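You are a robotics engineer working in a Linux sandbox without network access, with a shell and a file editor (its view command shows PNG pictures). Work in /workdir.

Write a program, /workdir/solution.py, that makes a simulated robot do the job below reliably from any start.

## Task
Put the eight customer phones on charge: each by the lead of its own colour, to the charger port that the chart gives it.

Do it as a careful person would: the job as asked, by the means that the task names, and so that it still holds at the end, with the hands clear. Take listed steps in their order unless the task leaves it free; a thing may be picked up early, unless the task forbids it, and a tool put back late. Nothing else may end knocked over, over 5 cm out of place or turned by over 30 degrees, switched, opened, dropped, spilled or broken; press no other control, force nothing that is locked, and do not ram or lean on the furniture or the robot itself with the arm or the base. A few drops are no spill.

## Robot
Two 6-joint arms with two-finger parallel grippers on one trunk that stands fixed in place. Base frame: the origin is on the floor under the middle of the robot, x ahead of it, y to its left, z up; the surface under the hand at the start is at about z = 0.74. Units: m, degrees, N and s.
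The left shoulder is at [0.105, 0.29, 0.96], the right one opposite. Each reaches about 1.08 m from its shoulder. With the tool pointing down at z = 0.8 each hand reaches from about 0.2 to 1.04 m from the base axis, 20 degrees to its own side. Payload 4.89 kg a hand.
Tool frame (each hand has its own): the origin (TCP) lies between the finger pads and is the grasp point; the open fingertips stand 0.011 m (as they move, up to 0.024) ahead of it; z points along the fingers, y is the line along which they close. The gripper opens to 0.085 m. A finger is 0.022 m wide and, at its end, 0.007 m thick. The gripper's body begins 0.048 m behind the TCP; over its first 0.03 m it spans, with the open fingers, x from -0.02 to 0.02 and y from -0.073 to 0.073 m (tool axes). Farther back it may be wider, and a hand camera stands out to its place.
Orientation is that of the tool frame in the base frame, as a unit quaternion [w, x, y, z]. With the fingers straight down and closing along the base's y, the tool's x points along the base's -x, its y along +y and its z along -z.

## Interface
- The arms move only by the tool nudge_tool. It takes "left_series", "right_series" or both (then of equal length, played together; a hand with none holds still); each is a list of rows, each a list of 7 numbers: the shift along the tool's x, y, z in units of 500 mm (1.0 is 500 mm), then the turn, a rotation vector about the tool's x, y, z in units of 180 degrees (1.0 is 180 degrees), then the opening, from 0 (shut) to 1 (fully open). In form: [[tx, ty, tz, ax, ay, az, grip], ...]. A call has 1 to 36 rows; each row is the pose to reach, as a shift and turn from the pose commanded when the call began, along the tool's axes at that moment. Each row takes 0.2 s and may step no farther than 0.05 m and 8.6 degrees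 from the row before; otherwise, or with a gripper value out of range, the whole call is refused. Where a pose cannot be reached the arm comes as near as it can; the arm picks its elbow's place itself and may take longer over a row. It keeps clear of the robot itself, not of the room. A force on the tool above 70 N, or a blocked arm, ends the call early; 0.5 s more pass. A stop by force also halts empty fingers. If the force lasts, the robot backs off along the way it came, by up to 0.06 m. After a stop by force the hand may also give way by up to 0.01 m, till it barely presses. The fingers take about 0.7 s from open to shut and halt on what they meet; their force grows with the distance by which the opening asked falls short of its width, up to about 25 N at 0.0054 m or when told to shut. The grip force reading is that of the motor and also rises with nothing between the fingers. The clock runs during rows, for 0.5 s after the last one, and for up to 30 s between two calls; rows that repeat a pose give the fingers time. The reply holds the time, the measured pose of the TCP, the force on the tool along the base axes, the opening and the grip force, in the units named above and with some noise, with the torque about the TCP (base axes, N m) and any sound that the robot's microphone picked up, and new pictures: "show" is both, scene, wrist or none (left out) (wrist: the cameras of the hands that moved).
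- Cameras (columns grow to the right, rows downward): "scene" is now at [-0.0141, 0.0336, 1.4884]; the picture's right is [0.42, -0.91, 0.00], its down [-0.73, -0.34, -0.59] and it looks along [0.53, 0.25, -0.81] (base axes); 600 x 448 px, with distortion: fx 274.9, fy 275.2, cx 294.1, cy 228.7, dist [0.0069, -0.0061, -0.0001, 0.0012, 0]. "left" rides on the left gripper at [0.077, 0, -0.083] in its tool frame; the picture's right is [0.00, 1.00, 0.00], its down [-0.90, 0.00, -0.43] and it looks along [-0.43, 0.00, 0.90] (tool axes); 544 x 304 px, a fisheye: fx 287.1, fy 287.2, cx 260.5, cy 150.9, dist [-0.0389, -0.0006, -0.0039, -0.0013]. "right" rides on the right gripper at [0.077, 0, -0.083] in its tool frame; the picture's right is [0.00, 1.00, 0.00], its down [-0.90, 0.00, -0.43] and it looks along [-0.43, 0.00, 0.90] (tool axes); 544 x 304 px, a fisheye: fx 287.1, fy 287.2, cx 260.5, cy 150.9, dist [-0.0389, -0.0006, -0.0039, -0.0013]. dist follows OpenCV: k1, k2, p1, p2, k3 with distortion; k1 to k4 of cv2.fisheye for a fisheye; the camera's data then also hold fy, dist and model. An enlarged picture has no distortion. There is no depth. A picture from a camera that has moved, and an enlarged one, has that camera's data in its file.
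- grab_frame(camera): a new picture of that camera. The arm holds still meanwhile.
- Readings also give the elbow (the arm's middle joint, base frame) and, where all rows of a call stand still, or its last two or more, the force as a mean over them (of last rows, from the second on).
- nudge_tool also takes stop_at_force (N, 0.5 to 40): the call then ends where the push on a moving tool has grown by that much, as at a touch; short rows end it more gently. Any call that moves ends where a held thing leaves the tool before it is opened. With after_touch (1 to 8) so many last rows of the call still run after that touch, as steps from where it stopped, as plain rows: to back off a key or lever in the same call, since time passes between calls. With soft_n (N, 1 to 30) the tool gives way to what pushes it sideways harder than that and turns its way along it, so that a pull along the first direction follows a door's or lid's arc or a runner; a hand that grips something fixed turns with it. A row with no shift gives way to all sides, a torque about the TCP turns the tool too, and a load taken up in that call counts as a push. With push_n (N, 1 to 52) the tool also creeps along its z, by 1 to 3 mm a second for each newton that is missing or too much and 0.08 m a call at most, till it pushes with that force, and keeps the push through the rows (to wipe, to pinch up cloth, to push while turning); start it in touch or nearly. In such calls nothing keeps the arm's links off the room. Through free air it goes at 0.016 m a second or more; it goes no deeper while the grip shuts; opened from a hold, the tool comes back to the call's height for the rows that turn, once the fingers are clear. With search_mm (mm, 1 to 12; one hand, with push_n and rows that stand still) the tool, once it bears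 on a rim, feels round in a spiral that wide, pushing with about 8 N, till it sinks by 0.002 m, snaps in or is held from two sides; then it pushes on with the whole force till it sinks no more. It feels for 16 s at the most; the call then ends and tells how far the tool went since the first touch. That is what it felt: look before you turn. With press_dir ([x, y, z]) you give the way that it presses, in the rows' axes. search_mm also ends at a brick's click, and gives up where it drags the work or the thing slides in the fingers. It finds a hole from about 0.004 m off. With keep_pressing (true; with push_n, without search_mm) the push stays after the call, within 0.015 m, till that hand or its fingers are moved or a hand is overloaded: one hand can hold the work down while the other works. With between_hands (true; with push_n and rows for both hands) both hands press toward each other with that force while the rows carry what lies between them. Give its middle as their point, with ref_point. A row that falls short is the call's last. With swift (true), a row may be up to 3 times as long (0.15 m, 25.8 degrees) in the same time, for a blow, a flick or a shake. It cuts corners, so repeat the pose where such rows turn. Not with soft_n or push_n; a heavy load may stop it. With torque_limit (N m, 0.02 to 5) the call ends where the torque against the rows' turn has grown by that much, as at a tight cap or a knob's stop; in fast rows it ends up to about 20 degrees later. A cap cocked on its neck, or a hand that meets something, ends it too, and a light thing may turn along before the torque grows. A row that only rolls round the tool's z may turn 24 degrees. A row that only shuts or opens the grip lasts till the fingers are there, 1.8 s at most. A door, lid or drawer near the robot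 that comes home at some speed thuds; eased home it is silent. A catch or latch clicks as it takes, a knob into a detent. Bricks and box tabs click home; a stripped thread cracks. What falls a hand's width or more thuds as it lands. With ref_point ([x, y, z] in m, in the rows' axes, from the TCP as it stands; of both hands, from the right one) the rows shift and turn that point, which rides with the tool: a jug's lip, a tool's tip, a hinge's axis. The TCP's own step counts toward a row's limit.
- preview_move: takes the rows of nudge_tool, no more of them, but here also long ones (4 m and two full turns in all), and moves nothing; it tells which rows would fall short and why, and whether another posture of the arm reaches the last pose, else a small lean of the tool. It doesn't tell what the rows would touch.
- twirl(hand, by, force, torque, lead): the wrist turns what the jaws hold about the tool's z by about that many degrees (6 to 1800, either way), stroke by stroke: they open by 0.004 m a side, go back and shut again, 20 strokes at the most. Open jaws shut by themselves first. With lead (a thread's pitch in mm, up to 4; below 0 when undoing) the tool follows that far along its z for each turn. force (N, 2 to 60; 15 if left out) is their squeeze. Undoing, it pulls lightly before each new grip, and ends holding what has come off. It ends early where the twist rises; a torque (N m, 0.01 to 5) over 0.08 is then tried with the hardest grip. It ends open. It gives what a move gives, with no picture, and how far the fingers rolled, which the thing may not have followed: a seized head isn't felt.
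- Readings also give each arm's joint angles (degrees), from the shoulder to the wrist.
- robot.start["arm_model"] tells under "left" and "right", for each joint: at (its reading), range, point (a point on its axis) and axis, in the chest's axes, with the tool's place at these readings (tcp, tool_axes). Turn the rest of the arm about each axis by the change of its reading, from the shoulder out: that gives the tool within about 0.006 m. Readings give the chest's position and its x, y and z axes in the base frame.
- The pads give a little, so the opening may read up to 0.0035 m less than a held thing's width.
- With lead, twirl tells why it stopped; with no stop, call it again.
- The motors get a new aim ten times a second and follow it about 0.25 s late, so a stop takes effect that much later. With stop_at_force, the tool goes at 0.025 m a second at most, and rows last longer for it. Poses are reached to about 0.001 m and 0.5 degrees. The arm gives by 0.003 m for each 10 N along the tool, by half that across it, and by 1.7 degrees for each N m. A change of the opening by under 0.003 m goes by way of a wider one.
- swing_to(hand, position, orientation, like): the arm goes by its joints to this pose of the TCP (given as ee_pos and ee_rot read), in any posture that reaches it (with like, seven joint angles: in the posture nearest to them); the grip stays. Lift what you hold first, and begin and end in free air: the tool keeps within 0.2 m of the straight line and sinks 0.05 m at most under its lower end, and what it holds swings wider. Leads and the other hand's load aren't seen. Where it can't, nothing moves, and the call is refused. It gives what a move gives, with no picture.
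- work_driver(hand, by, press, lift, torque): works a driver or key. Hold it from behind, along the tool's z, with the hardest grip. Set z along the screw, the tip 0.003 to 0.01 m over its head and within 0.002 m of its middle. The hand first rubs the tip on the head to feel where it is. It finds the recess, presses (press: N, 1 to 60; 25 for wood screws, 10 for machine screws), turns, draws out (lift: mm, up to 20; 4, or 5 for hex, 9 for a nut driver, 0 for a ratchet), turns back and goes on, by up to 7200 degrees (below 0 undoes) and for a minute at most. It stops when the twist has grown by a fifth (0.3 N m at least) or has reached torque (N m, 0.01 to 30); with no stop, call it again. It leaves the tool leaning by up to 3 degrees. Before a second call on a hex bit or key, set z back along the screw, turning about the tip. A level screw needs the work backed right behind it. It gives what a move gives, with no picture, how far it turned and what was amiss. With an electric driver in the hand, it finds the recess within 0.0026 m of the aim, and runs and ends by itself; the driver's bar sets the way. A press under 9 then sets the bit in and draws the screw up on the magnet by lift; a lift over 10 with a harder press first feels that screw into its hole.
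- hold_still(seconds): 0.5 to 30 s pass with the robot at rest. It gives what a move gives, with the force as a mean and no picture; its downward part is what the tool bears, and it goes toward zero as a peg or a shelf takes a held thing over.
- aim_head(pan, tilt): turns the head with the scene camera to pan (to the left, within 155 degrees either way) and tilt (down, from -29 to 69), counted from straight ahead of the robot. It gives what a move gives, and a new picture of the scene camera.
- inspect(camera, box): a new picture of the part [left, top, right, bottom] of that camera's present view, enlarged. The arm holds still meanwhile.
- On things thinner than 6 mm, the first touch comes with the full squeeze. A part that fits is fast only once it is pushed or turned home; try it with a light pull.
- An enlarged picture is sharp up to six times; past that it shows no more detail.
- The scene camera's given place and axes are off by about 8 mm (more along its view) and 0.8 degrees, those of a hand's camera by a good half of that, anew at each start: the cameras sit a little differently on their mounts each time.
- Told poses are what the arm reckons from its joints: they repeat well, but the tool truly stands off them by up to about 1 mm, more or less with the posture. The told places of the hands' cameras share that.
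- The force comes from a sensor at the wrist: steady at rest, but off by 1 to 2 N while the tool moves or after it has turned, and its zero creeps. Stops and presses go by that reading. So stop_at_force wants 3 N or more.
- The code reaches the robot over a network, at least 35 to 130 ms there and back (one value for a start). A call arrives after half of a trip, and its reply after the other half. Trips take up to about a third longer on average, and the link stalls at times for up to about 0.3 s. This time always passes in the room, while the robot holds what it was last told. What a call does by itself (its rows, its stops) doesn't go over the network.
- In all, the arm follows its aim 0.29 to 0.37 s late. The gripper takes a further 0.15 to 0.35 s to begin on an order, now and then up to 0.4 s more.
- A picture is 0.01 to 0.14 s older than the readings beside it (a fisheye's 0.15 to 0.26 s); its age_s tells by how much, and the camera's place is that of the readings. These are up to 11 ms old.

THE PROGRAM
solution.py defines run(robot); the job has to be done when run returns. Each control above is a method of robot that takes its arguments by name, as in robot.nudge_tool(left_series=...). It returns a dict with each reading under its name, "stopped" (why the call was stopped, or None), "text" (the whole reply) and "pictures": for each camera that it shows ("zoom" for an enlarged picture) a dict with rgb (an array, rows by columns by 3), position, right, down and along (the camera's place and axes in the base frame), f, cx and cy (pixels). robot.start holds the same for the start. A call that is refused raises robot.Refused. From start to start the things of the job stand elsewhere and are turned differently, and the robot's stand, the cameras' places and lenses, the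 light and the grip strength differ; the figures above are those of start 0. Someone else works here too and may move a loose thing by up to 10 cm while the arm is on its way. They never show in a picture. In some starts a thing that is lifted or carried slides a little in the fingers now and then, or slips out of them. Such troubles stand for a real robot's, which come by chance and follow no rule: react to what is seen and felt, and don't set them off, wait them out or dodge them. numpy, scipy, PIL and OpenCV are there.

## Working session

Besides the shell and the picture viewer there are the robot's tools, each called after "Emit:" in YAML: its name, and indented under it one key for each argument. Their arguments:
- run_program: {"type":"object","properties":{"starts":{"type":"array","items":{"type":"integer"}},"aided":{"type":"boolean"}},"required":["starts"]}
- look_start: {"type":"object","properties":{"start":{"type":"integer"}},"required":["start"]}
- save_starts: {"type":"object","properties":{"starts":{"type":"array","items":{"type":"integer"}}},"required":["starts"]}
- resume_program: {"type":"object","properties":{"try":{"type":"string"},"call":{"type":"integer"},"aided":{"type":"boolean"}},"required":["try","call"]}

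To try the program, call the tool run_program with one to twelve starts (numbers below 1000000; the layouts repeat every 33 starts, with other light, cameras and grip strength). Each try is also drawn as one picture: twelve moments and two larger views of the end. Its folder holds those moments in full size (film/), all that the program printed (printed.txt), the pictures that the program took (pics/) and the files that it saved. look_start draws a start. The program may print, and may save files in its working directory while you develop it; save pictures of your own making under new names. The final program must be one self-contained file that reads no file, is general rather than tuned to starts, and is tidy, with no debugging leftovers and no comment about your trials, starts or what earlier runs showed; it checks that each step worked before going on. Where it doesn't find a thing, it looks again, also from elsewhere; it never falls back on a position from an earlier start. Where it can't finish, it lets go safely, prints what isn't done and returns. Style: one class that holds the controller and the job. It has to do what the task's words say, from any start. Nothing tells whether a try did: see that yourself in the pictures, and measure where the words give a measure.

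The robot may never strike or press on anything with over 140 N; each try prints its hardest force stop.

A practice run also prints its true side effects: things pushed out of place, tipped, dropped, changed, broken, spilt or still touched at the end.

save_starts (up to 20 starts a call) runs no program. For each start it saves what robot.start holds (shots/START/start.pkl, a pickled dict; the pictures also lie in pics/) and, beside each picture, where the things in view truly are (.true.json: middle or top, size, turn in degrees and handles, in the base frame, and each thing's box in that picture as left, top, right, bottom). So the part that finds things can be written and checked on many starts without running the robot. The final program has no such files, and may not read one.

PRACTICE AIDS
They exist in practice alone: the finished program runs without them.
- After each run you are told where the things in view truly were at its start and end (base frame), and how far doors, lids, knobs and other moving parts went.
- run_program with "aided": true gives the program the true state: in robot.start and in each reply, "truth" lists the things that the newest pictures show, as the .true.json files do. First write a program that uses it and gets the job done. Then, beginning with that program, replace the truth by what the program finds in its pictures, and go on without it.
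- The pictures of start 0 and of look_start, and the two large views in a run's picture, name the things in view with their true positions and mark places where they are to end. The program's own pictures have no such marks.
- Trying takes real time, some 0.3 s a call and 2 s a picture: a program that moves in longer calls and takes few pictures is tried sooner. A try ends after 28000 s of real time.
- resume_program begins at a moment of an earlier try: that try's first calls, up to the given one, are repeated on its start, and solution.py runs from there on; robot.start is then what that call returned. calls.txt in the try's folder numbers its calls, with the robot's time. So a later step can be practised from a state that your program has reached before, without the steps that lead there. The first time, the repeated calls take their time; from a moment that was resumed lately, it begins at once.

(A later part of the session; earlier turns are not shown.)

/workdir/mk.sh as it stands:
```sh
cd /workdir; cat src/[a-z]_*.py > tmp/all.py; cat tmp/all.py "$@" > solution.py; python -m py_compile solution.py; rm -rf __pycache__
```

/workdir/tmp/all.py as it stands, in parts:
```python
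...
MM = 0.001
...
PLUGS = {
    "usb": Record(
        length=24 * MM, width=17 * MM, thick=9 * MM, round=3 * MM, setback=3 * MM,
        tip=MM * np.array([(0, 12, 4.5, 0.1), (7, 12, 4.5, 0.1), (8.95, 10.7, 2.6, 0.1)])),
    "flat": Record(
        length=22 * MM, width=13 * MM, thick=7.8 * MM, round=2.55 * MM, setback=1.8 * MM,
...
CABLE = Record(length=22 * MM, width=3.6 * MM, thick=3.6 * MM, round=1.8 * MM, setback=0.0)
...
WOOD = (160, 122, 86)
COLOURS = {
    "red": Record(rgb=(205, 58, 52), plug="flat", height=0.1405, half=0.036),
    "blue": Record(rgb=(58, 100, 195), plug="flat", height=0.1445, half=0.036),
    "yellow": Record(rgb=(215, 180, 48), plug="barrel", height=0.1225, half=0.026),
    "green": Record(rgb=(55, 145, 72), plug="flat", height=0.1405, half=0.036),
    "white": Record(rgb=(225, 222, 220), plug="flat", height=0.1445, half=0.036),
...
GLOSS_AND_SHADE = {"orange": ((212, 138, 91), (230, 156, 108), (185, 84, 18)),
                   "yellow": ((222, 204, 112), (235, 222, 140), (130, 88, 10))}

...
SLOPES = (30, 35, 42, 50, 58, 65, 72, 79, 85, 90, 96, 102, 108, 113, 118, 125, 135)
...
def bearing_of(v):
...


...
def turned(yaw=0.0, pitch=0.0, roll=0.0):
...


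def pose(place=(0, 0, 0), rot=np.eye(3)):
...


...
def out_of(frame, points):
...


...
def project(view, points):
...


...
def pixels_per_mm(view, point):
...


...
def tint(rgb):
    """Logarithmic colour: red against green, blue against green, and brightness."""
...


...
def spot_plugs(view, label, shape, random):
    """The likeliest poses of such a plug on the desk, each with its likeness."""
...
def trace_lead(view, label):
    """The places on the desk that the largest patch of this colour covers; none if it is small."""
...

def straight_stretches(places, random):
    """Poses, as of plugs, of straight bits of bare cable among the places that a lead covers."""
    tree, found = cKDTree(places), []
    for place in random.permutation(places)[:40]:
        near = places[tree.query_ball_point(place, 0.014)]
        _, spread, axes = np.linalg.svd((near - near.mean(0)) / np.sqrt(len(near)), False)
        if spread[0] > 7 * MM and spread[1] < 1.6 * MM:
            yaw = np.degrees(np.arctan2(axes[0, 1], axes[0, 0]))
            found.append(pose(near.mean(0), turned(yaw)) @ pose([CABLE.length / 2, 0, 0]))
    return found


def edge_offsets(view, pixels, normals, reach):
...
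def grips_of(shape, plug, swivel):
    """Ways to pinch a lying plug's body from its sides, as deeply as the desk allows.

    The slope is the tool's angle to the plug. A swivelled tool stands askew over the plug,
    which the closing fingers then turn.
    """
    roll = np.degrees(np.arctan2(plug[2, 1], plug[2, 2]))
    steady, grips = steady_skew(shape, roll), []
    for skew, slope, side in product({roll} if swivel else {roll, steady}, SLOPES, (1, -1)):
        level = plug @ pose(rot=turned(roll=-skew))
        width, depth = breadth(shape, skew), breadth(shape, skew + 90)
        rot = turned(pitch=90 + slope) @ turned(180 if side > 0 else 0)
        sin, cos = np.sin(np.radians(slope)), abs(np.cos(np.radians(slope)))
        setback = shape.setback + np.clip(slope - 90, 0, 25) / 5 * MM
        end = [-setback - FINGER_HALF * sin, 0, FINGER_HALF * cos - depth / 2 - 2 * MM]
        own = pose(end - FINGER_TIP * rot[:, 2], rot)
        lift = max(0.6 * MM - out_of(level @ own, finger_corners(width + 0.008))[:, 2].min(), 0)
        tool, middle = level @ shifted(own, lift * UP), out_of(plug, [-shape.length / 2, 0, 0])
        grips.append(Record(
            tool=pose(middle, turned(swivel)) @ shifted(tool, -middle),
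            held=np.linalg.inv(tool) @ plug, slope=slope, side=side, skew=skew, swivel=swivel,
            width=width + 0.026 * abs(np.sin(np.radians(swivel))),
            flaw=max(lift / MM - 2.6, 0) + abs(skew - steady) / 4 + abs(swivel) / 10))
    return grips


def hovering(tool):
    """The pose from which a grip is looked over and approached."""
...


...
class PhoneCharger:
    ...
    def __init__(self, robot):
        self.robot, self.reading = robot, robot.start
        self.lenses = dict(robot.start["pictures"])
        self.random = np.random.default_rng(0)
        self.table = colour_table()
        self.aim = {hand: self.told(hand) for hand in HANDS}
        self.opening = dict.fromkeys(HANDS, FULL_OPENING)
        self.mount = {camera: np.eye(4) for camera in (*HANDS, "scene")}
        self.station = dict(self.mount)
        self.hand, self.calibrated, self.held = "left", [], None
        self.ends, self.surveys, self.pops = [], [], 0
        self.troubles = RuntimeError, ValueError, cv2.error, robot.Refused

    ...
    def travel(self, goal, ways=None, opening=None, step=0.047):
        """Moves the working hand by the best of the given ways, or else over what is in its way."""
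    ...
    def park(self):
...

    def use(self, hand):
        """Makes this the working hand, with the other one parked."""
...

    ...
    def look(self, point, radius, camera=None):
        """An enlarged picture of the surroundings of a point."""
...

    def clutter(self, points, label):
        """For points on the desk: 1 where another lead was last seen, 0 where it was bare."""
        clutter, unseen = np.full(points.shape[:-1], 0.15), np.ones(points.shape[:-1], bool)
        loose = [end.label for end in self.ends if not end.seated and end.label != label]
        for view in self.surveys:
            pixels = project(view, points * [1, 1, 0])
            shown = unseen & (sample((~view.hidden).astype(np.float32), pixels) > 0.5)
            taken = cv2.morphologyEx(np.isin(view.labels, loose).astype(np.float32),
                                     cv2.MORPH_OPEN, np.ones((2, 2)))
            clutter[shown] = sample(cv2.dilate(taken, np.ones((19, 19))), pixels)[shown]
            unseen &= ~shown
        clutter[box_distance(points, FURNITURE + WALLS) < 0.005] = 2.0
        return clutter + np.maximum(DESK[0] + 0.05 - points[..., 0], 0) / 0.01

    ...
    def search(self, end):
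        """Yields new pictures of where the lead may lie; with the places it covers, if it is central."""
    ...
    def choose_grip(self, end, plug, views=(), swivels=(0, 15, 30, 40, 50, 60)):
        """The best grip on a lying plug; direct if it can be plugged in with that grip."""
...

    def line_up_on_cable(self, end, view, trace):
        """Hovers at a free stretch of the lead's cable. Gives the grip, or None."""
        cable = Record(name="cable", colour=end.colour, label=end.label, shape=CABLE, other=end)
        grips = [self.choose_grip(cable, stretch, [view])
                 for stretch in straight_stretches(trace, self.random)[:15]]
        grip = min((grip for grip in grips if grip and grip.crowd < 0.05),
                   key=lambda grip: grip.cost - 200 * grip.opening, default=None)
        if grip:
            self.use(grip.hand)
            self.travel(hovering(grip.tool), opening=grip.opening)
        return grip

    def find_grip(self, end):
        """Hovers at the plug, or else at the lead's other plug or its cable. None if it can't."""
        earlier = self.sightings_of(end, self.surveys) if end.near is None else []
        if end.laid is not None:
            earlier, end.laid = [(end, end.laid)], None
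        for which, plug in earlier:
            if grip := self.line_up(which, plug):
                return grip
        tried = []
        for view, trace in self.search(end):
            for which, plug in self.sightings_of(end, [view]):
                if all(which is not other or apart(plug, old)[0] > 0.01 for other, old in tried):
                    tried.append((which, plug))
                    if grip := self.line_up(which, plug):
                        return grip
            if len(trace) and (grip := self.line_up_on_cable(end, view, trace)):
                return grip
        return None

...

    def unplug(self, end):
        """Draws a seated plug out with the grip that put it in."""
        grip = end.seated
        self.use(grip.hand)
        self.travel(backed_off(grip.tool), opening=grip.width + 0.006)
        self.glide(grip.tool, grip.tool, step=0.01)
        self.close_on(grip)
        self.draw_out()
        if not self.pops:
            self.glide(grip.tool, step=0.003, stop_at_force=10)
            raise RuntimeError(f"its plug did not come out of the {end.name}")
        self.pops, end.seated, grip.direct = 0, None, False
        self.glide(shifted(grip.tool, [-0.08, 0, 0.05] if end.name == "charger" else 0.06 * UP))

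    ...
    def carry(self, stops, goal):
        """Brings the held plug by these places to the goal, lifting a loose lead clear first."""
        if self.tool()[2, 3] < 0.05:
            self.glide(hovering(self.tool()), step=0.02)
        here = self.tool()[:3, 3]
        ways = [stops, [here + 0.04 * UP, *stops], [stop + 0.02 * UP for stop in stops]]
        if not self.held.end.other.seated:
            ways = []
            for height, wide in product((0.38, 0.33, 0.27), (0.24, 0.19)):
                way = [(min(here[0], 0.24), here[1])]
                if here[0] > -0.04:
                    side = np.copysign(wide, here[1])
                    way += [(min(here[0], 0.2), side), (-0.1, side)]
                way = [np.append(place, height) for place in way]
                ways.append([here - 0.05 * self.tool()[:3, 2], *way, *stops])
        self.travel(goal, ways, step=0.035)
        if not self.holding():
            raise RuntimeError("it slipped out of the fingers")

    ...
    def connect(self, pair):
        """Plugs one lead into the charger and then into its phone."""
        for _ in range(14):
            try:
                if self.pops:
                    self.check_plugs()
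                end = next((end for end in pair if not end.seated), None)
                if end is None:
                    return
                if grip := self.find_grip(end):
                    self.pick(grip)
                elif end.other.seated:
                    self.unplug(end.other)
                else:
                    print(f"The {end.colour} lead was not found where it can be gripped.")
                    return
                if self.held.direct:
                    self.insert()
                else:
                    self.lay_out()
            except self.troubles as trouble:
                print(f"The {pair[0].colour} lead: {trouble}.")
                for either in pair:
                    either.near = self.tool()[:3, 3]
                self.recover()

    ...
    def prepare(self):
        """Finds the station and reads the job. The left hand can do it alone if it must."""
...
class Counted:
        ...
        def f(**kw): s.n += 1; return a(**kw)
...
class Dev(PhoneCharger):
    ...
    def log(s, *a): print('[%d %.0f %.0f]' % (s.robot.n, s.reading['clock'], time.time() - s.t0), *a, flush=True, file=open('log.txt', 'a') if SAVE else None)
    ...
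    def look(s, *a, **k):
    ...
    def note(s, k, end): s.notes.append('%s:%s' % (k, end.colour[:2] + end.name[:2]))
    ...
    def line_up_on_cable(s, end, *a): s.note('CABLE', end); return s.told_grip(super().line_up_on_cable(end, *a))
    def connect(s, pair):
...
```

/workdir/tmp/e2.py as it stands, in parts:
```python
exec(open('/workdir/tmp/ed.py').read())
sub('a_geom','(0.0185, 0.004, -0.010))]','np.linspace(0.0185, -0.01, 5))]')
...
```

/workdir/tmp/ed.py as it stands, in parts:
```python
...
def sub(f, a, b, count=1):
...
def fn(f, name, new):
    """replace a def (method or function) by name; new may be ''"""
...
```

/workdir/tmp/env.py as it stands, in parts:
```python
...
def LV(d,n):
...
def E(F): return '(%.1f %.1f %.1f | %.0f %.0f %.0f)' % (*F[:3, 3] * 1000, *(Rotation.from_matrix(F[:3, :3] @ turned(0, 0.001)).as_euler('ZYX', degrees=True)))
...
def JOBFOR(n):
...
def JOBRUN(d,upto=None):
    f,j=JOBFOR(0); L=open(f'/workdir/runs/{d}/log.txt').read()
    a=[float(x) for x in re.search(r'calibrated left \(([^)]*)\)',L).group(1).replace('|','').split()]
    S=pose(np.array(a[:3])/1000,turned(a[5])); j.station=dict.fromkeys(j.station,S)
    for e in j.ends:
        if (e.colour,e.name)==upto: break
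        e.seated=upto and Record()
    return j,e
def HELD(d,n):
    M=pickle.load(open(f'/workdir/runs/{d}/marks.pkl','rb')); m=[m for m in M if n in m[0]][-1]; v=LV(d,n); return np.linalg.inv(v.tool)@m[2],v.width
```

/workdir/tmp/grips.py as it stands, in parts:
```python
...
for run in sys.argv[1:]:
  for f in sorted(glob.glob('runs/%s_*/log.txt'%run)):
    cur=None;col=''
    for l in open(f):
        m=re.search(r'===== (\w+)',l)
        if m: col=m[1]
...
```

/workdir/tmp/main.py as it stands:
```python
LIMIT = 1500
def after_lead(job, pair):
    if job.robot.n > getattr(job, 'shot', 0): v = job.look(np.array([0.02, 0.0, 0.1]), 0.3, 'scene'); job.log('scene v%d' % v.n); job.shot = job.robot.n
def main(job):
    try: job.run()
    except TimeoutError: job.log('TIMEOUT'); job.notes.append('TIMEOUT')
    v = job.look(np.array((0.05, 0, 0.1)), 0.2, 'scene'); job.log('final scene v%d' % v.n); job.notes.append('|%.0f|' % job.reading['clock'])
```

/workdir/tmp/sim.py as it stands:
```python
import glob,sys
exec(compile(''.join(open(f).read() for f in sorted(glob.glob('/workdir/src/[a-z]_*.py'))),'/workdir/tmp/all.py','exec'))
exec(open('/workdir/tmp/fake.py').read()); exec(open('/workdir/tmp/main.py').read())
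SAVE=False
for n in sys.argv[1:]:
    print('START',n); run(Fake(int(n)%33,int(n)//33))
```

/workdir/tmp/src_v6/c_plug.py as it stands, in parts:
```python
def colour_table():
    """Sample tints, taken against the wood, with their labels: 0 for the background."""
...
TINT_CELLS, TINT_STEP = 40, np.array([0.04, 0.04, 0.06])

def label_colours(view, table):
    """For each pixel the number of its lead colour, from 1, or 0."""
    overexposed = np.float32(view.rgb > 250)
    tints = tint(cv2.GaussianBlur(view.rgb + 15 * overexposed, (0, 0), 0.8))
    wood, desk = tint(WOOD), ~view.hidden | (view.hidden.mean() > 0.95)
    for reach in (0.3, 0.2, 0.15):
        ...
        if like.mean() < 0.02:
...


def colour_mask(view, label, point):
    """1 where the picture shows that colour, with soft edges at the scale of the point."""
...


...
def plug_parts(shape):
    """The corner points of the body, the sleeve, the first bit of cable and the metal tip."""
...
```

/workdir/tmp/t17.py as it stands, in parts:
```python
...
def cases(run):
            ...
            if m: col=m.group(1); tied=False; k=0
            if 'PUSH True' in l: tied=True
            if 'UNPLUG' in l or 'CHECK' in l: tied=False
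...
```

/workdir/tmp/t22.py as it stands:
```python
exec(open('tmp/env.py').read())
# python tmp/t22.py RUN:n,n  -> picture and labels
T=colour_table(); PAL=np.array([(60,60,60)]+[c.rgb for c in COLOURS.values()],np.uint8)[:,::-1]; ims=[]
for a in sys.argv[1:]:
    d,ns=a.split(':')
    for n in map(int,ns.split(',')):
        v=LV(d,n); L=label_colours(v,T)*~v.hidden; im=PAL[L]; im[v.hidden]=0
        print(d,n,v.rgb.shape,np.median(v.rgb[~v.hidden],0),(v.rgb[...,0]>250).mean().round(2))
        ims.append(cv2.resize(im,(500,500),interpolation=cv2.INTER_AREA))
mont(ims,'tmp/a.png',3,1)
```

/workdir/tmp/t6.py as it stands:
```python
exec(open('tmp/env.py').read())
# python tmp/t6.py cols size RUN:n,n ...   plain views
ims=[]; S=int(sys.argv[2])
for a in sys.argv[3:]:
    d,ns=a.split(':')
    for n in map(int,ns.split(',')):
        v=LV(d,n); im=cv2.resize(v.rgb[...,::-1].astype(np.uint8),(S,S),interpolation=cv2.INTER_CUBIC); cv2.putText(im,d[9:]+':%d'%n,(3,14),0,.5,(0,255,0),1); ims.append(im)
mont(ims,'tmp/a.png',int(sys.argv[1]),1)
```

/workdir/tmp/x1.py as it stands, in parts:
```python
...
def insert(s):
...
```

View /workdir/tmp/a.png

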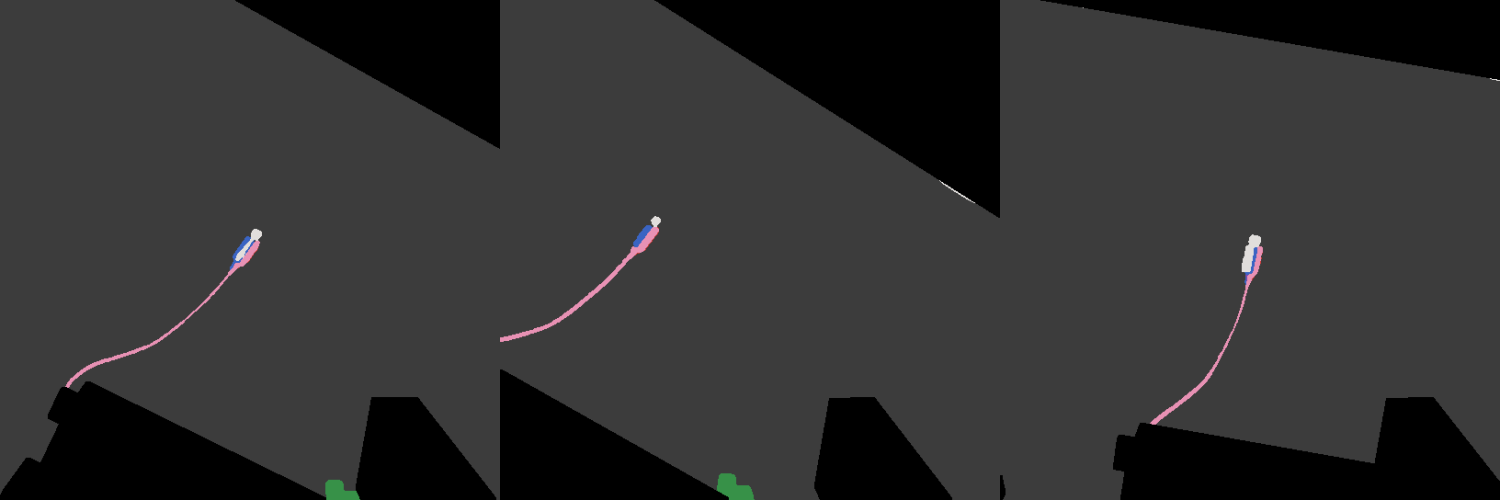

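```bash
cd /workdir && cat > tmp/t23.py <<'E'
exec(open('tmp/env.py').read())
# gather normalised tints of plug bodies in surveys and close views
import inspect
src=open('src/c_plug.py').read(); f=src[src.index('def label_colours'):src.index('def colour_mask')]
exec(f.replace('def label_colours(view, table)','def normal_tints(view)').split('    cells =')[0]+'    return tints\n')
out=[]
for run in sys.argv[1:]:
  for d in sorted(glob.glob('runs/%s_*'%run)):
    d=d[5:]; sv=None; last=None
    M={tuple(m[0]):m for m in pickle.load(open(f'runs/{d}/marks.pkl','rb'))[::-1]}
    for l in open(f'runs/{d}/log.txt'):
        if m:=re.search(r'survey \[.*\] (\d+)',l): sv=int(m[1])
        if 'PUSH' in l or 'lay out' in l or 'TROUBLE' in l: sv=None
        if m:=re.search(r'line up (\w+) (\w+)',l): col=m[1]; first=True
        if (m:=re.search(r'measured \[(.*)\] \(.*\) ([\d.]+)',l)) and first:
            first=False
            if float(m[2])<.85: continue
            ns=tuple(map(int,m[1].split(','))); _,sh,F=M[ns]; body=out_of(F,plug_parts(Record(**sh))[0])
            for n in ([sv] if sv else [])+list(ns):
                v=LV(d,n); p=project(v,body); mask=np.zeros(v.hidden.shape,np.uint8)
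                cv2.fillConvexPoly(mask,cv2.convexHull(p.round().astype(np.int32)),1); k=int(2*round(1.3*pixels_per_mm(v,F[:3,3]))+1)
                mask=cv2.erode(mask,np.ones((k,k)))*~v.hidden
                if mask.sum()<30: continue
                t=normal_tints(v)
                if t.ndim<3: continue
                i=np.random.permutation(mask.sum())[:200]
                out.append((d,n,n==sv,col,t[mask>0][i],v.rgb[mask>0][i]))
pickle.dump(out,open('tmp/tints.pkl','wb')); print(len(out))
E
time python tmp/t23.py 013 015
cat > tmp/t24.py <<'E'
exec(open('tmp/env.py').read())
T=colour_table(); out=pickle.load(open('tmp/tints.pkl','rb')); names=['bg',*COLOURS]
def lab(t): c=np.clip(np.floor(t/TINT_STEP)+TINT_CELLS,0,79).astype(int); return T[c[:,0],c[:,1],c[:,2]]
def back(t): t=t+tint(WOOD); g=t[2]-(t[0]+t[1])/3; return (np.exp([g+t[0],g,g+t[1]])-8).round().astype(int)
for col in COLOURS:
    rows=[]
    for d,n,sv,c,t,rgb in out:
        if c==col:
            L=lab(t); bad=L!=names.index(c); w=np.bincount(L[bad],minlength=9).argmax()
            rows.append((1-bad.mean(),d[9:],n,'S' if sv else 'c',names[w],bad.any() and back(np.median(t[L==w],0)),bad.any() and np.median(rgb[L==w],0).astype(int)))
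    rows.sort(key=lambda r:r[0]); print(col,len(rows),'<.9:',sum(r[0]<.9 for r in rows),'<.75:',sum(r[0]<.75 for r in rows))
    for r in rows[:5]:
        if r[0]<.8: print('   %.2f'%r[0],*r[1:])
E
python tmp/t24.py
```

```text
Traceback (most recent call last):
  File "/workdir/tmp/t23.py", line 27, in <module>
    out.append((d,n,n==sv,col,t[mask>0][i],v.rgb[mask>0][i]))
                              ~~~~~~~~~^^^
IndexError: arrays used as indices must be of integer (or boolean) type

real	0m0.515s
user	0m0.602s
sys	0m0.064s
Traceback (most recent call last):
  File "/workdir/tmp/t24.py", line 2, in <module>
    T=colour_table(); out=pickle.load(open('tmp/tints.pkl','rb')); names=['bg',*COLOURS]
                                      ~~~~^^^^^^^^^^^^^^^^^^^^^^
FileNotFoundError: [Errno 2] No such file or directory: 'tmp/tints.pkl'
```

```bash
cd /workdir && sed -i 's/permutation(mask.sum())/permutation(int(mask.sum()))/' tmp/t23.py && time python tmp/t23.py 013 015 && python tmp/t24.py
```

```text
1755
red 266 <.9: 2 <.75: 1
   0.50 107 40 S bg [127  96  70] [97 62 40]
blue 254 <.9: 0 <.75: 0
yellow 175 <.9: 0 <.75: 0
green 339 <.9: 0 <.75: 0
white 167 <.9: 2 <.75: 1
   0.68 164 76 c bg [152 129 105] [118 108  96]
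orange 138 <.9: 8 <.75: 3
   0.57 157 115 c bg [199 152 109] [255 197 137]
   0.60 157 116 c bg [199 147 103] [255 180 118]
   0.60 112 112 S bg [198 138  85] [255 189 120]
   0.79 107 146 c white [321 319 296] [200 187 179]
purple 207 <.9: 0 <.75: 0
pink 209 <.9: 6 <.75: 5
   0.34 157 142 c blue [195 175 225] [255 223 252]
   0.41 157 148 c white [215 192 234] [255 223 250]
   0.67 103 123 c white [200 173 193] [249 206 233]
   0.72 157 143 c white [238 199 228] [255 211 235]
   0.72 157 146 S white [200 175 209] [255 225 249]
real	2m0.287s
user	1m57.006s
sys	0m3.372s
```

```bash
cd /workdir && python - <<'E'
exec(open('/workdir/tmp/ed.py').read())
sub('a_geom','''(235, 222, 140), (130, 88, 10))}''','''(235, 222, 140), (130, 88, 10)),
                   "pink": ((200, 173, 205), (195, 175, 225))}''')
E
python tmp/t24.py; python tmp/t22.py 015_start157:133,134,145; cat > tmp/t25.py <<'E'
exec(open('tmp/env.py').read())
T=colour_table(); r=np.random.default_rng(0)
for n in (133,134,145):
    v=LV('015_start157',n); v.labels=label_colours(v,T)*~v.hidden
    print(n,[(round(q,2),E(F)) for q,F in spot_plugs(v,8,Record(**vars(PLUGS['flat']),pale=False),r)])
j,e=JOBRUN('015_start132',('yellow','charger')); j.calibrated=['right','left']
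for n in (64,66,70):
    v=LV('015_start132',n); tr=trace_lead(v,e.label); st=straight_stretches(tr,r); print(n,len(tr),len(st))
    cable = Record(name="cable", colour=e.colour, label=e.label, shape=CABLE, other=e)
    for s in st[:15]:
        g=j.choose_grip(cable,s,[v]); print('  ',E(s),g and (g.hand,g.slope,g.swivel,round(g.crowd,2),round(g.cost,1)))
    break
E
python tmp/t25.py
```

```text
red 266 <.9: 2 <.75: 1
   0.50 107 40 S bg [127  96  70] [97 62 40]
blue 254 <.9: 0 <.75: 0
yellow 175 <.9: 0 <.75: 0
green 339 <.9: 0 <.75: 0
white 167 <.9: 2 <.75: 1
   0.68 164 76 c bg [152 129 105] [118 108  96]
orange 138 <.9: 8 <.75: 3
   0.57 157 115 c bg [199 152 109] [255 197 137]
   0.60 157 116 c bg [199 147 103] [255 180 118]
   0.60 112 112 S bg [198 138  85] [255 189 120]
   0.79 107 146 c white [321 319 296] [200 187 179]
purple 207 <.9: 4 <.75: 0
   0.78 148 91 c pink [194 156 214] [111  94 146]
   0.80 160 99 c pink [199 160 221] [120  99 148]
pink 209 <.9: 0 <.75: 0
015_start157 133 (544, 544, 3) [227. 165. 107.] 0.22
015_start157 134 (544, 544, 3) [203. 146.  94.] 0.04
015_start157 145 (544, 544, 3) [227. 166. 108.] 0.23
133 [(np.float64(0.92), '(-193.5 -64.3 5.0 | 175 0 0)')]
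134 [(np.float64(0.91), '(-193.4 -63.3 5.0 | 172 0 0)')]
145 [(np.float64(0.94), '(-188.0 -65.0 5.0 | -180 0 0)')]
64 5523 0
```

```bash
cd /workdir && python - <<'E'
exec(open('/workdir/tmp/ed.py').read())
sub('a_geom','''"pink": ((200, 173, 205), (195, 175, 225))}''','''"pink": ((200, 173, 205), (195, 175, 225)), "purple": ((192, 154, 216),)}''')
sub('c_plug','spread[1] < 1.6 * MM','spread[1] < 2.1 * MM')
E
python tmp/t24.py | tail -5; python tmp/t25.py
```

```text
   0.60 112 112 S bg [198 138  85] [255 189 120]
   0.79 107 146 c white [321 319 296] [200 187 179]
purple 207 <.9: 0 <.75: 0
pink 209 <.9: 2 <.75: 0
   0.76 103 120 S purple [200 150 185] [243 176 213]
133 [(np.float64(0.92), '(-193.5 -64.3 5.0 | 175 0 0)')]
134 [(np.float64(0.91), '(-193.4 -63.3 5.0 | 172 0 0)')]
145 [(np.float64(0.94), '(-188.0 -65.0 5.0 | -180 0 0)')]
64 5523 17
   (60.6 235.5 1.8 | -1 0 0) ('left', 79, 15, np.float64(0.01), np.float64(10.4))
   (88.1 270.3 1.8 | 165 0 0) ('left', 58, -15, np.float64(0.0), np.float64(10.5))
   (109.3 243.2 1.8 | 15 0 0) ('left', 79, 15, np.float64(0.0), np.float64(10.2))
   (69.0 235.3 1.8 | -1 0 0) ('left', 79, 15, np.float64(0.0), np.float64(10.3))
   (38.5 234.9 1.8 | -16 0 0) ('left', 113, 0, np.float64(0.02), np.float64(10.1))
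   (54.8 281.3 1.8 | -5 0 -0) ('left', 58, 30, np.float64(0.0), np.float64(12.7))
   (82.4 236.1 1.8 | 2 0 0) ('left', 79, 15, np.float64(0.01), np.float64(10.4))
   (26.0 282.7 1.8 | 39 0 0) ('left', 72, 15, np.float64(0.0), np.float64(10.4))
   (67.4 277.9 1.8 | 160 0 0) ('left', 65, -15, np.float64(0.0), np.float64(10.3))
   (62.7 279.3 1.8 | -10 0 0) ('left', 135, -15, np.float64(0.0), np.float64(11.2))
   (67.9 277.9 1.8 | -12 0 0) ('left', 135, -15, np.float64(0.0), np.float64(11.2))
   (87.1 237.0 1.8 | 5 0 0) ('left', 79, 15, np.float64(0.01), np.float64(10.4))
   (32.9 283.4 1.8 | 24 0 -0) ('left', 72, 15, np.float64(0.0), np.float64(10.4))
   (75.5 275.5 1.8 | -15 0 -0) ('left', 125, -15, np.float64(0.0), np.float64(10.9))
   (59.1 280.1 1.8 | 163 0 0) ('left', 58, -15, np.float64(0.0), np.float64(10.4))
```

```bash
cd /workdir && cat > tmp/t26.py <<'E'
exec(open('tmp/env.py').read())
names=[0,*COLOURS]; N=0; hits=[]
for run in sys.argv[1:]:
  for d in sorted(glob.glob('runs/%s_*'%run)):
    d=d[5:]; seated={}
    for l in open(f'runs/{d}/log.txt'):
        if m:=re.search(r'===== (\w+)',l): col=m[1]
        if 'PUSH True' in l: seated[col]=seated.get(col,0)+1; fresh=True
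        if 'UNPLUG' in l and 'END' not in l: seated[col]=0
        if (m:=re.search(r'survey \[.*\] (\d+)',l)) and seated and seated.get(col)==1 and fresh:
            fresh=False; v=LV(d,int(m[1])); N+=1; own=trace_lead(v,names.index(col))
            for c in COLOURS:
                if not seated.get(c) and len(own) and len(t:=trace_lead(v,names.index(c))):
                    dist=cKDTree(own).query(t)[0].min()
                    if dist<.004: print(d,m[1],col,c,'%.1f'%(dist*1000)); hits.append(f'{d}:{m[1]}')
print(N); open('tmp/hits.txt','w').write(' '.join(dict.fromkeys(hits)))
E
python tmp/t26.py 013 015; python tmp/t6.py 5 320 $(cat tmp/hits.txt)
```

```text
013_start103 83 white orange 0.8
013_start107 95 green white 0.7
013_start108 22 red green 0.6
013_start118 21 red green 0.7
013_start118 31 blue green 0.7
013_start118 48 yellow green 0.7
013_start124 46 yellow green 0.7
013_start124 91 green white 0.7
015_start148 22 red green 0.7
015_start148 47 blue green 0.7
015_start156 21 red green 0.8
015_start157 80 yellow green 0.8
015_start160 22 red white 0.7
015_start160 52 blue green 0.7
015_start162 82 white orange 0.8
015_start163 23 red green 0.7
199
```

View /workdir/tmp/a.png

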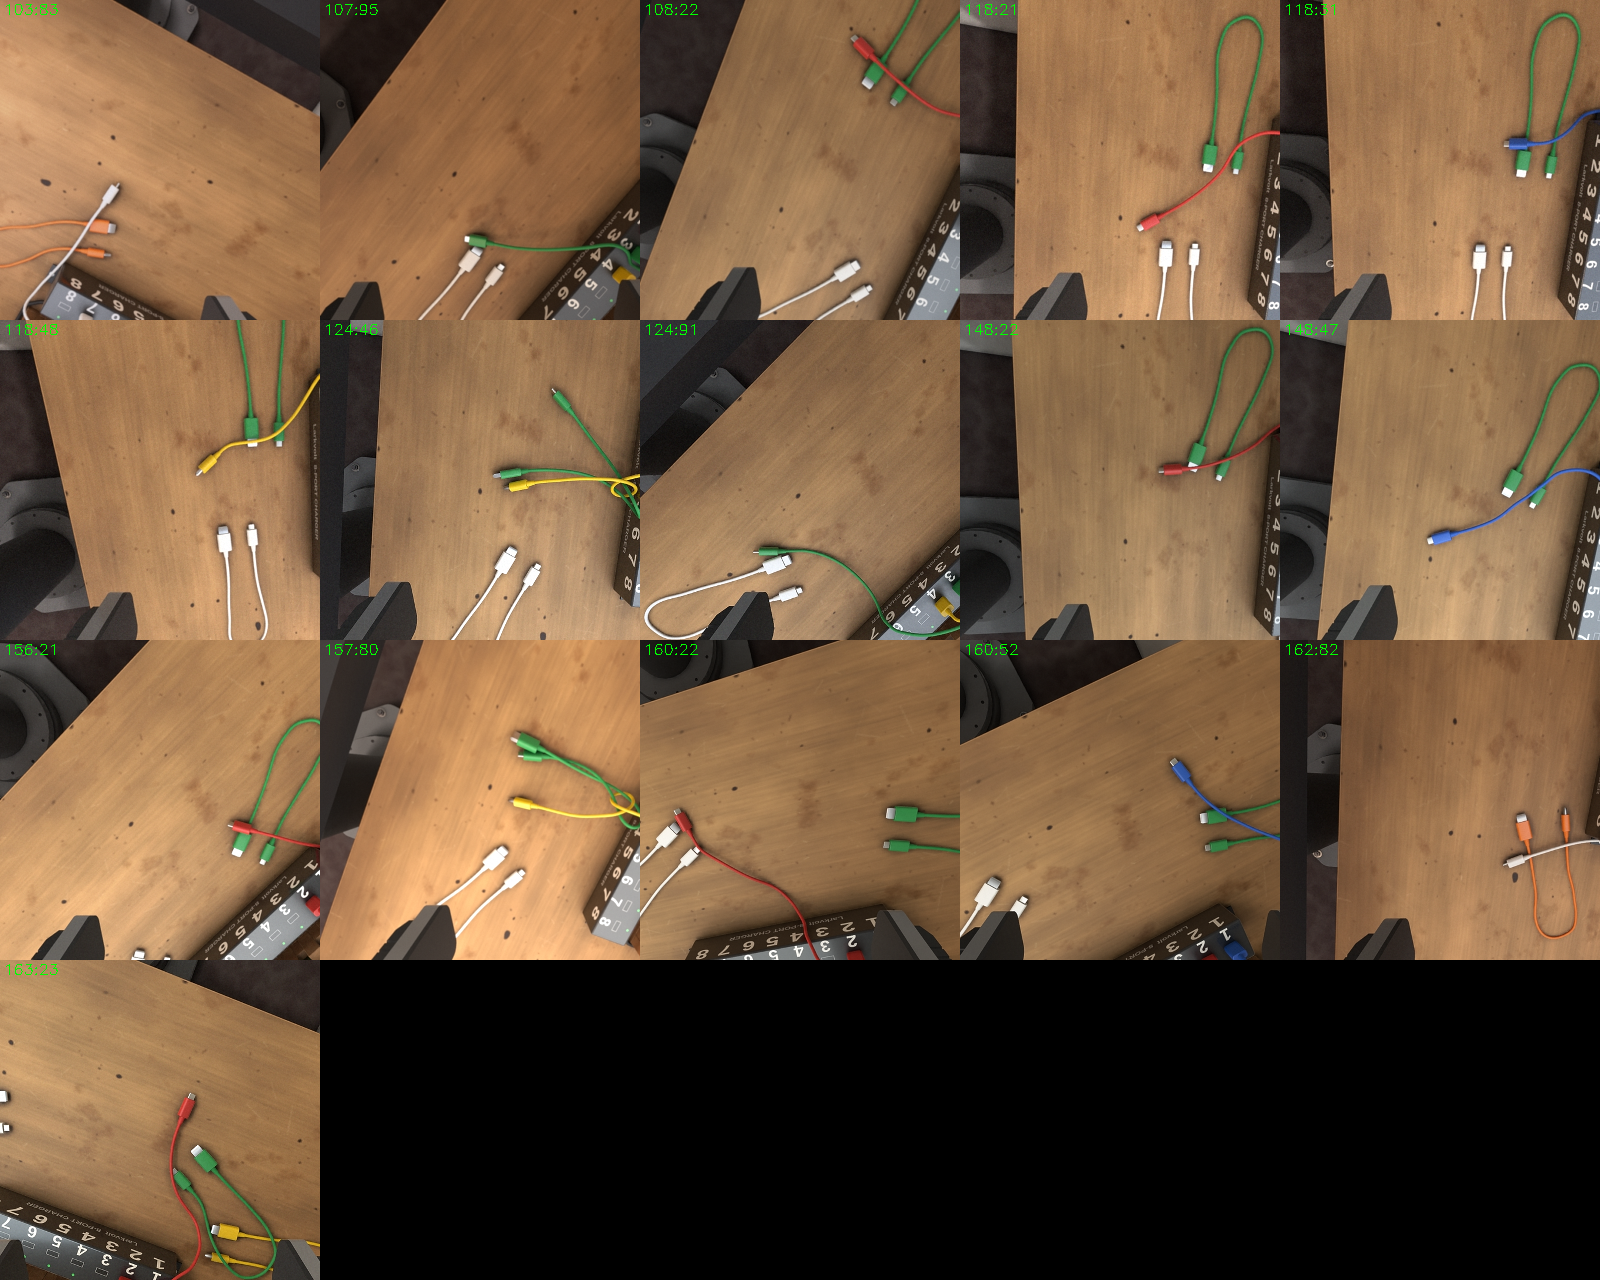

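```bash
cd /workdir && python - <<'E'
exec(open('/workdir/tmp/ed.py').read())
sub('d_grip','''    which the closing fingers then turn.
    """''','''    which the closing fingers then turn; they ride over it unless they stand low beside its tip.
    """''')
sub('d_grip','''    for skew, slope, side in product({roll} if swivel else {roll, steady}, SLOPES, (1, -1)):''',
'''    slopes = [slope for slope in SLOPES if not swivel or slope > 72 + abs(swivel) / 5]
    for skew, slope, side in product({roll} if swivel else {roll, steady}, slopes, (1, -1)):''')
fn('c_plug','straight_stretches','''def straight_stretches(places, random):
    """Poses, as of plugs, of straight bits of cable; first single strands that are near a plug."""
    tree, found = cKDTree(places), []
    plug = places[tree.query_ball_point(places, 6 * MM, return_length=True).argmax()]
    for place in random.permutation(places)[:60]:
        near = places[tree.query_ball_point(place, 0.014)]
        _, spread, axes = np.linalg.svd((near - near.mean(0)) / np.sqrt(len(near)), False)
        if spread[0] > 7 * MM and spread[1] < 3 * MM and np.linalg.norm(place - plug) > 0.04:
            frame = pose(near.mean(0), turned(bearing_of(axes[0]))) @ pose([CABLE.length / 2, 0, 0])
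            found.append(((spread[1] > 2.1 * MM) + np.linalg.norm(place - plug), frame))
    return [frame for _, frame in sorted(found, key=lambda stretch: stretch[0])]
''')
fn('e_main','line_up_on_cable','''    def line_up_on_cable(self, end, view, trace):
        """Hovers at a free stretch of the lead's cable, which may be double. Gives the grip, or None."""
        cable = Record(name="cable", colour=end.colour, label=end.label, shape=CABLE, other=end)
        options = []
        for rank, stretch in enumerate(straight_stretches(trace, self.random)):
            grip = len(options) < 10 and self.choose_grip(cable, stretch, [view])
            if grip and grip.crowd < 0.2:
                options.append((grip.cost - 200 * grip.opening + rank / 10, grip))
        if not options:
            return None
        grip = min(options, key=lambda option: option[0])[1]
        grip.width += CABLE.width
        self.use(grip.hand)
        self.travel(hovering(grip.tool), opening=grip.opening)
        return grip

    def rider_on(self, end, view, before):
        """A loose lead that has come along with this one, and so may be hooked on it."""
        own = trace_lead(view, end.label)
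        for other in self.ends[::2]:
            trace = trace_lead(view, other.label)
            if len(own) and len(trace) and not (other.seated or other.other.seated):
                gap = cKDTree(own).query(trace)[0].min()
                new = np.mean(self.clutter(trace, end.label, before) == 0) > 0.6
                if gap < 4 * MM if other.label in self.riders else gap < 0.06 and new:
                    self.riders.add(other.label)
                    other.near, other.laid = trace.mean(0), None
                    return other
        return None
''')
sub('e_main','''        tried = []
        for view, trace in self.search(end):
''','''        tried, before = [], self.surveys
        for view, trace in self.search(end):
            if end.other.seated and (rider := self.rider_on(end, view, before)):
                return self.find_grip(rider)
''')
sub('e_main','''        """Hovers at the plug, or else at the lead's other plug or its cable. None if it can't."""''',
'''        """Hovers at the plug, or else at the lead's other plug or its cable. None if it can't.

        A lead that is hooked on this one has to be taken away first.
        """''')
sub('e_main','def clutter(self, points, label):','def clutter(self, points, label, surveys=None):')
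sub('e_main','''        for view in self.surveys:
            pixels = project''','''        for view in surveys or self.surveys:
            pixels = project''')
sub('e_main','self.ends, self.surveys, self.pops = [], [], 0','self.ends, self.surveys, self.riders, self.pops = [], [], set(), 0')
sub('e_main','''                way = [np.append(place, height) for place in way]
''','''                height += 0.2 * (self.held.end.label in self.riders)
                way = [np.append(place, height) for place in way]
''')
sub('e_main','''                if self.held.direct:
                    self.insert()''','''                if self.held.direct and self.held.end is end:
                    self.insert()''')
sub('z_dev','''    def unplug(s''','''    def rider_on(s, *a):
        r = super().rider_on(*a)
        if r: s.log('RIDER', r.colour); s.note('RIDER', r)
        return r
    def unplug(s''')
E
cat tmp/t14.py; ls shots | wc -l; cat tmp/x1.py | head -30
```

```text
exec(open('tmp/env.py').read())
f,j=JOBFOR(0); j.calibrated=['left','right']
def at(x,y): j.station=dict.fromkeys(j.station,pose([x,y,.74]))
def upto(c,k):
    on=True
    for e in j.ends:
        if (e.colour,e.name)==(c,k): on=False; r=e
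        e.seated=Record() if on else None
    return r
if __name__=='__main__':
  print('cost of best hold per roll 0/42/-42/90 ; L left R right; side+ side-')
  for x,y in [(.528,.204),(.528,.354),(.628,.204),(.678,.204),(.678,.304),(.678,.354)]:
    at(x,y); print(x,y)
    for hand in HANDS:
      j.hand=hand; out=[]
      for c in COLOURS:
        e=upto(c,'phone'); s=''
        for roll in (0,42,-42,90) if COLOURS[c].plug=='flat' else [0]:
            plug=pose([-.2,0,breadth(e.shape,roll+90)/2],turned(180,0,roll)); gs=grips_of(e.shape,plug,0)
            cost=j.seat_costs(hand,e,np.array([squeezed(e.shape,g.held,g.width) for g in gs]),gs[0].width).min(1)
            for side in(1,-1):
                m=min(k for k,g in zip(cost,gs) if g.side==side); s+='%d'%m if m<9.5 else '#' if np.isfinite(m) else '.'
            s+=' '
        out.append(c[:2]+' '+s)
      print('  ',hand[0],'| '.join(out))
33
LIMIT = 850
def curls(s, count):
    g = s.held; lying = g.tool @ g.held
    sign = np.sign(np.cross(lying[:3, 3] - g.end.other.socket, lying[:3, 0])[2])
    s.k = getattr(s, 'k', int(s.station['left'][0, 3] * 1e5)) + 1
    c = sign * (60, 30, -60, 90, 60)[s.k % 5]; s.log('CURL', c)
    return c + s.random.uniform(-5, 5, count)
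Dev.curls = curls
_ins = Dev.insert
def insert(s):
    e = s.held.end; e.n = getattr(e, 'n', 0) + 1
    if e.name == 'phone' and e.shape.width > e.shape.thick and e.n < 3: return s.lay_out()
    return _ins(s)
Dev.insert = insert
_rel = Dev.release
def release(s, *a): s.log('RELEASE', E(s.tool() @ s.held.held)); return _rel(s, *a)
Dev.release = release
_push = Dev.push_home
def push_home(s, seat):
    end, held = s.held.end, s.held.held
    if end.name == 'phone' and not hasattr(end, 'x'):
        end.x = 1; tip, home = end.shape.tip[-1, 0], seat @ np.linalg.inv(held)
        above = shifted(home, (tip + 2.5 * MM) * UP); high = shifted(above, 0.008 * UP)
        def still(tag):
            s.glide(high, high, high, high, high, step=0.005); v = s.look(out_of(s.tool() @ held, [0, 0, 0]), 0.028); s.log('X still', tag, s.force(), 'v%d' % v.n)
        def where(): return ((s.tool() - home)[:3, 3] * 1000).round(1)
        s.glide(shifted(home, ((s.tool() - home)[2, 3]) * UP), step=0.015)
        still('free')
        for way in (1, -1):
            s.glide(above, above, shifted(home, -0.006 * UP), step=0.0016, stop_at_force=8); s.log('X in', where(), 'snap' in s.reading['text'])
```

```bash
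cd /workdir && head -30 tmp/fake.py | cut -c1-260; sed -n '/def bearing_of/,+3p;/^SLOPES/p' src/*.py
```

```text
import pickle,sys,time
class Fake:
    class Refused(Exception): pass
    def __init__(s,n,seed=0):
        s.start=pickle.load(open(f'/workdir/shots/{n}/start.pkl','rb')); S,T=pickle.load(open('/workdir/tmp/layouts.pkl','rb'))[n]
        s.rnd=np.random.default_rng(n+seed*100); s.S=pose(S[:3,3],turned(s.rnd.uniform(-.3,.3))); s.clock=0; s.pics=0; s.calls=0; s.heard=''
        s.T={h:pose(s.start[h+'_ee_pos'],Rotation.from_quat(np.roll(s.start[h+'_ee_rot'],-1)).as_matrix()) for h in HANDS}; s.w={h:.085 for h in HANDS}; s.held=None
        s.mount={h:twist(s.rnd.normal(size=6)*[.003,.003,.003,.004,.004,.004]) for h in (*HANDS,'scene')}; s.lens=dict(s.start['pictures']); s.P={}; s.seated=set()
        s.chart='blue red green yellow orange pink white purple'.split()
        for c,d in dict(red=(.22,.2),blue=(.14,.2),yellow=(.03,.21),green=(-.12,.16),white=(-.1,-.15),orange=(.03,-.19),purple=(.13,-.19),pink=(.22,-.16)).items():
            a,b=T.get(c+' charger plug'),T.get(c+' phone plug')
            if a and b:
                pa,pb=[into(s.S,t['centre']) for t in (a,b)]; v=pb-pa; yaw=np.degrees(np.arctan2(v[1],v[0]))-np.sign(d[1])*90
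            else:
                yaw=-np.sign(d[1])*90+s.rnd.uniform(-40,40); pa=np.array([*d,0])+s.rnd.uniform(-.015,.015,3); pb=pa+.038*turned(yaw+np.sign(d[1])*90)[:,0]
            for nm,p in (('charger',pa),('phone',pb)): s.P[c,nm]=pose([*p[:2],s.shape(c,nm).thick/2],turned(yaw))@pose([.012,0,0])
    def shape(s,c,nm): return PLUGS['usb' if nm=='charger' else COLOURS[c].plug]
    def socket(s,c,nm): return PORTS[s.chart.index(c)] if nm=='charger' else SLOTS[list(COLOURS).index(c)]+COLOURS[c].height*UP
    def reply(s,stopped=None):
        r=dict(stopped=stopped,text=s.heard,clock=round(s.clock,1),pictures={}); s.heard=''; s.calls+=1
        for h in HANDS: r.update({h+'_ee_pos':s.T[h][:3,3].round(4),h+'_ee_rot':np.roll(Rotation.from_matrix(s.T[h][:3,:3]).as_quat(),1).round(3),h+'_gripper_width':s.w[h],h+'_wrist_force':[0,0,0],h+'_wrist_torque':[0,0,0],h+'_grip_force':0})
        return r
    def aim_head(s,pan,tilt):
        R=turned(pan,tilt); s.lens['scene']=dict(s.lens['scene'],along=R[:,0],right=-R[:,1],down=-R[:,2]); r=s.reply(); r['pictures']['scene']=s.lens['scene']; return r
    def hold_still(s,seconds): s.clock+=seconds; return s.reply()
    def nudge_tool(s,left_series=None,right_series=None,**kw):
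        h='left' if left_series else 'right'; rows=np.array(left_series or right_series); assert len(rows)<=36 and 0<=rows[:,6].min() and rows[:,6].max()<=1
        F=[s.T[h]]+[s.T[h]@twist(r[:6]*[.5,.5,.5,np.pi,np.pi,np.pi]) for r in rows]; stopped=None
        for a,b in zip(F,F[1:]):
            d,g=apart(a,b); assert d<=.05 and g<=8.6,(d,g)
SLOPES = (30, 35, 42, 50, 58, 65, 72, 79, 85, 90, 96, 102, 108, 113, 118, 125, 135)
def bearing_of(v):
    return np.degrees(np.arctan2(v[1], v[0])) % 360
```

```bash
cd /workdir && cat > tmp/t27.py <<'E'
exec(open('tmp/env.py').read())
from collections import Counter
C=Counter()
for n in range(int(sys.argv[1]),33,2):
    f,j=JOBFOR(n); j.calibrated=['right','left']; out=[]
    for e in j.ends[::2]:
        def T(g): return '-' if not g else 's%dw%d'%(g.slope,g.swivel)
        g=j.choose_grip(e,f.P[e.colour,'charger']); k='usb' if g and not g.swivel else 'usbsw'
        if not g:
            g2=j.choose_grip(e.other,f.P[e.colour,'phone']); k='ph'
            cable = Record(name="cable", colour=e.colour, label=e.label, shape=CABLE, other=e); s=''
            for nm in ('charger','phone'):
                for d in (.05,.1):
                    F=f.P[e.colour,nm]@pose([-d,0,0]); F[2,3]=.0018; s+=' '+T(j.choose_grip(cable,F))
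            F=(f.P[e.colour,'charger']+f.P[e.colour,'phone'])/2@pose([-.18,0,0],turned(90)); F[2,3]=.0018; s+=' '+T(j.choose_grip(cable,F))
            if not g2: k='cable'
            out.append('%s ph %s cab%s |'%(e.colour,T(g2),s))
        C[k]+=1; e.seated=e.other.seated=Record()
    if out: print(n,*out,flush=True)
print(C)
E
(OMP_NUM_THREADS=1 python tmp/t27.py 0 > tmp/o0.txt & OMP_NUM_THREADS=1 python tmp/t27.py 1 > tmp/o1.txt; wait); cat tmp/o0.txt tmp/o1.txt
```

```text
14 blue ph s90w0 cab s90w0 s102w0 s96w0 s108w0 s135w-60 |
Counter({'usb': 130, 'usbsw': 5, 'ph': 1})
7 yellow ph - cab s79w0 s85w0 s79w0 s85w0 s125w-15 |
27 red ph - cab s113w-60 s108w0 - - - |
Counter({'usb': 123, 'usbsw': 3, 'cable': 2})
```

```bash
cd /workdir && python tmp/sim.py 8 > tmp/o.txt; tail -3 tmp/o.txt | cut -c1-300; cat > tmp/x2.py <<'E'
LIMIT = 800
def after_lead(job, pair):
    v = job.look(np.array([0.02, 0.0, 0.1]), 0.3, 'scene'); job.log('scene v%d' % v.n)
_so = Dev.sightings_of; _pk = Dev.pick
def sightings_of(s, end, views): return [] if end.colour in s.force_cable else _so(s, end, views)
def pick(s, grip): _pk(s, grip); s.force_cable.discard(grip.end.colour)
Dev.sightings_of, Dev.pick = sightings_of, pick
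def main(job):
    job.force_cable = {'blue', 'purple'}
    try:
        job.prepare()
        for c in ('yellow', 'green', 'blue', 'purple'):
            e = next(e for e in job.ends if e.colour == c); job.connect((e, e.other))
        job.park()
    except TimeoutError: job.log('TIMEOUT'); job.notes.append('TIMEOUT')
E
sh mk.sh tmp/x2.py
```

```text
All eight phones are on charge.
[423 684 60] final scene v119
[423 684 60] END seated 16 pics 119 real 60 lay:reph lay:grph lay:orph lay:piph |684|
```

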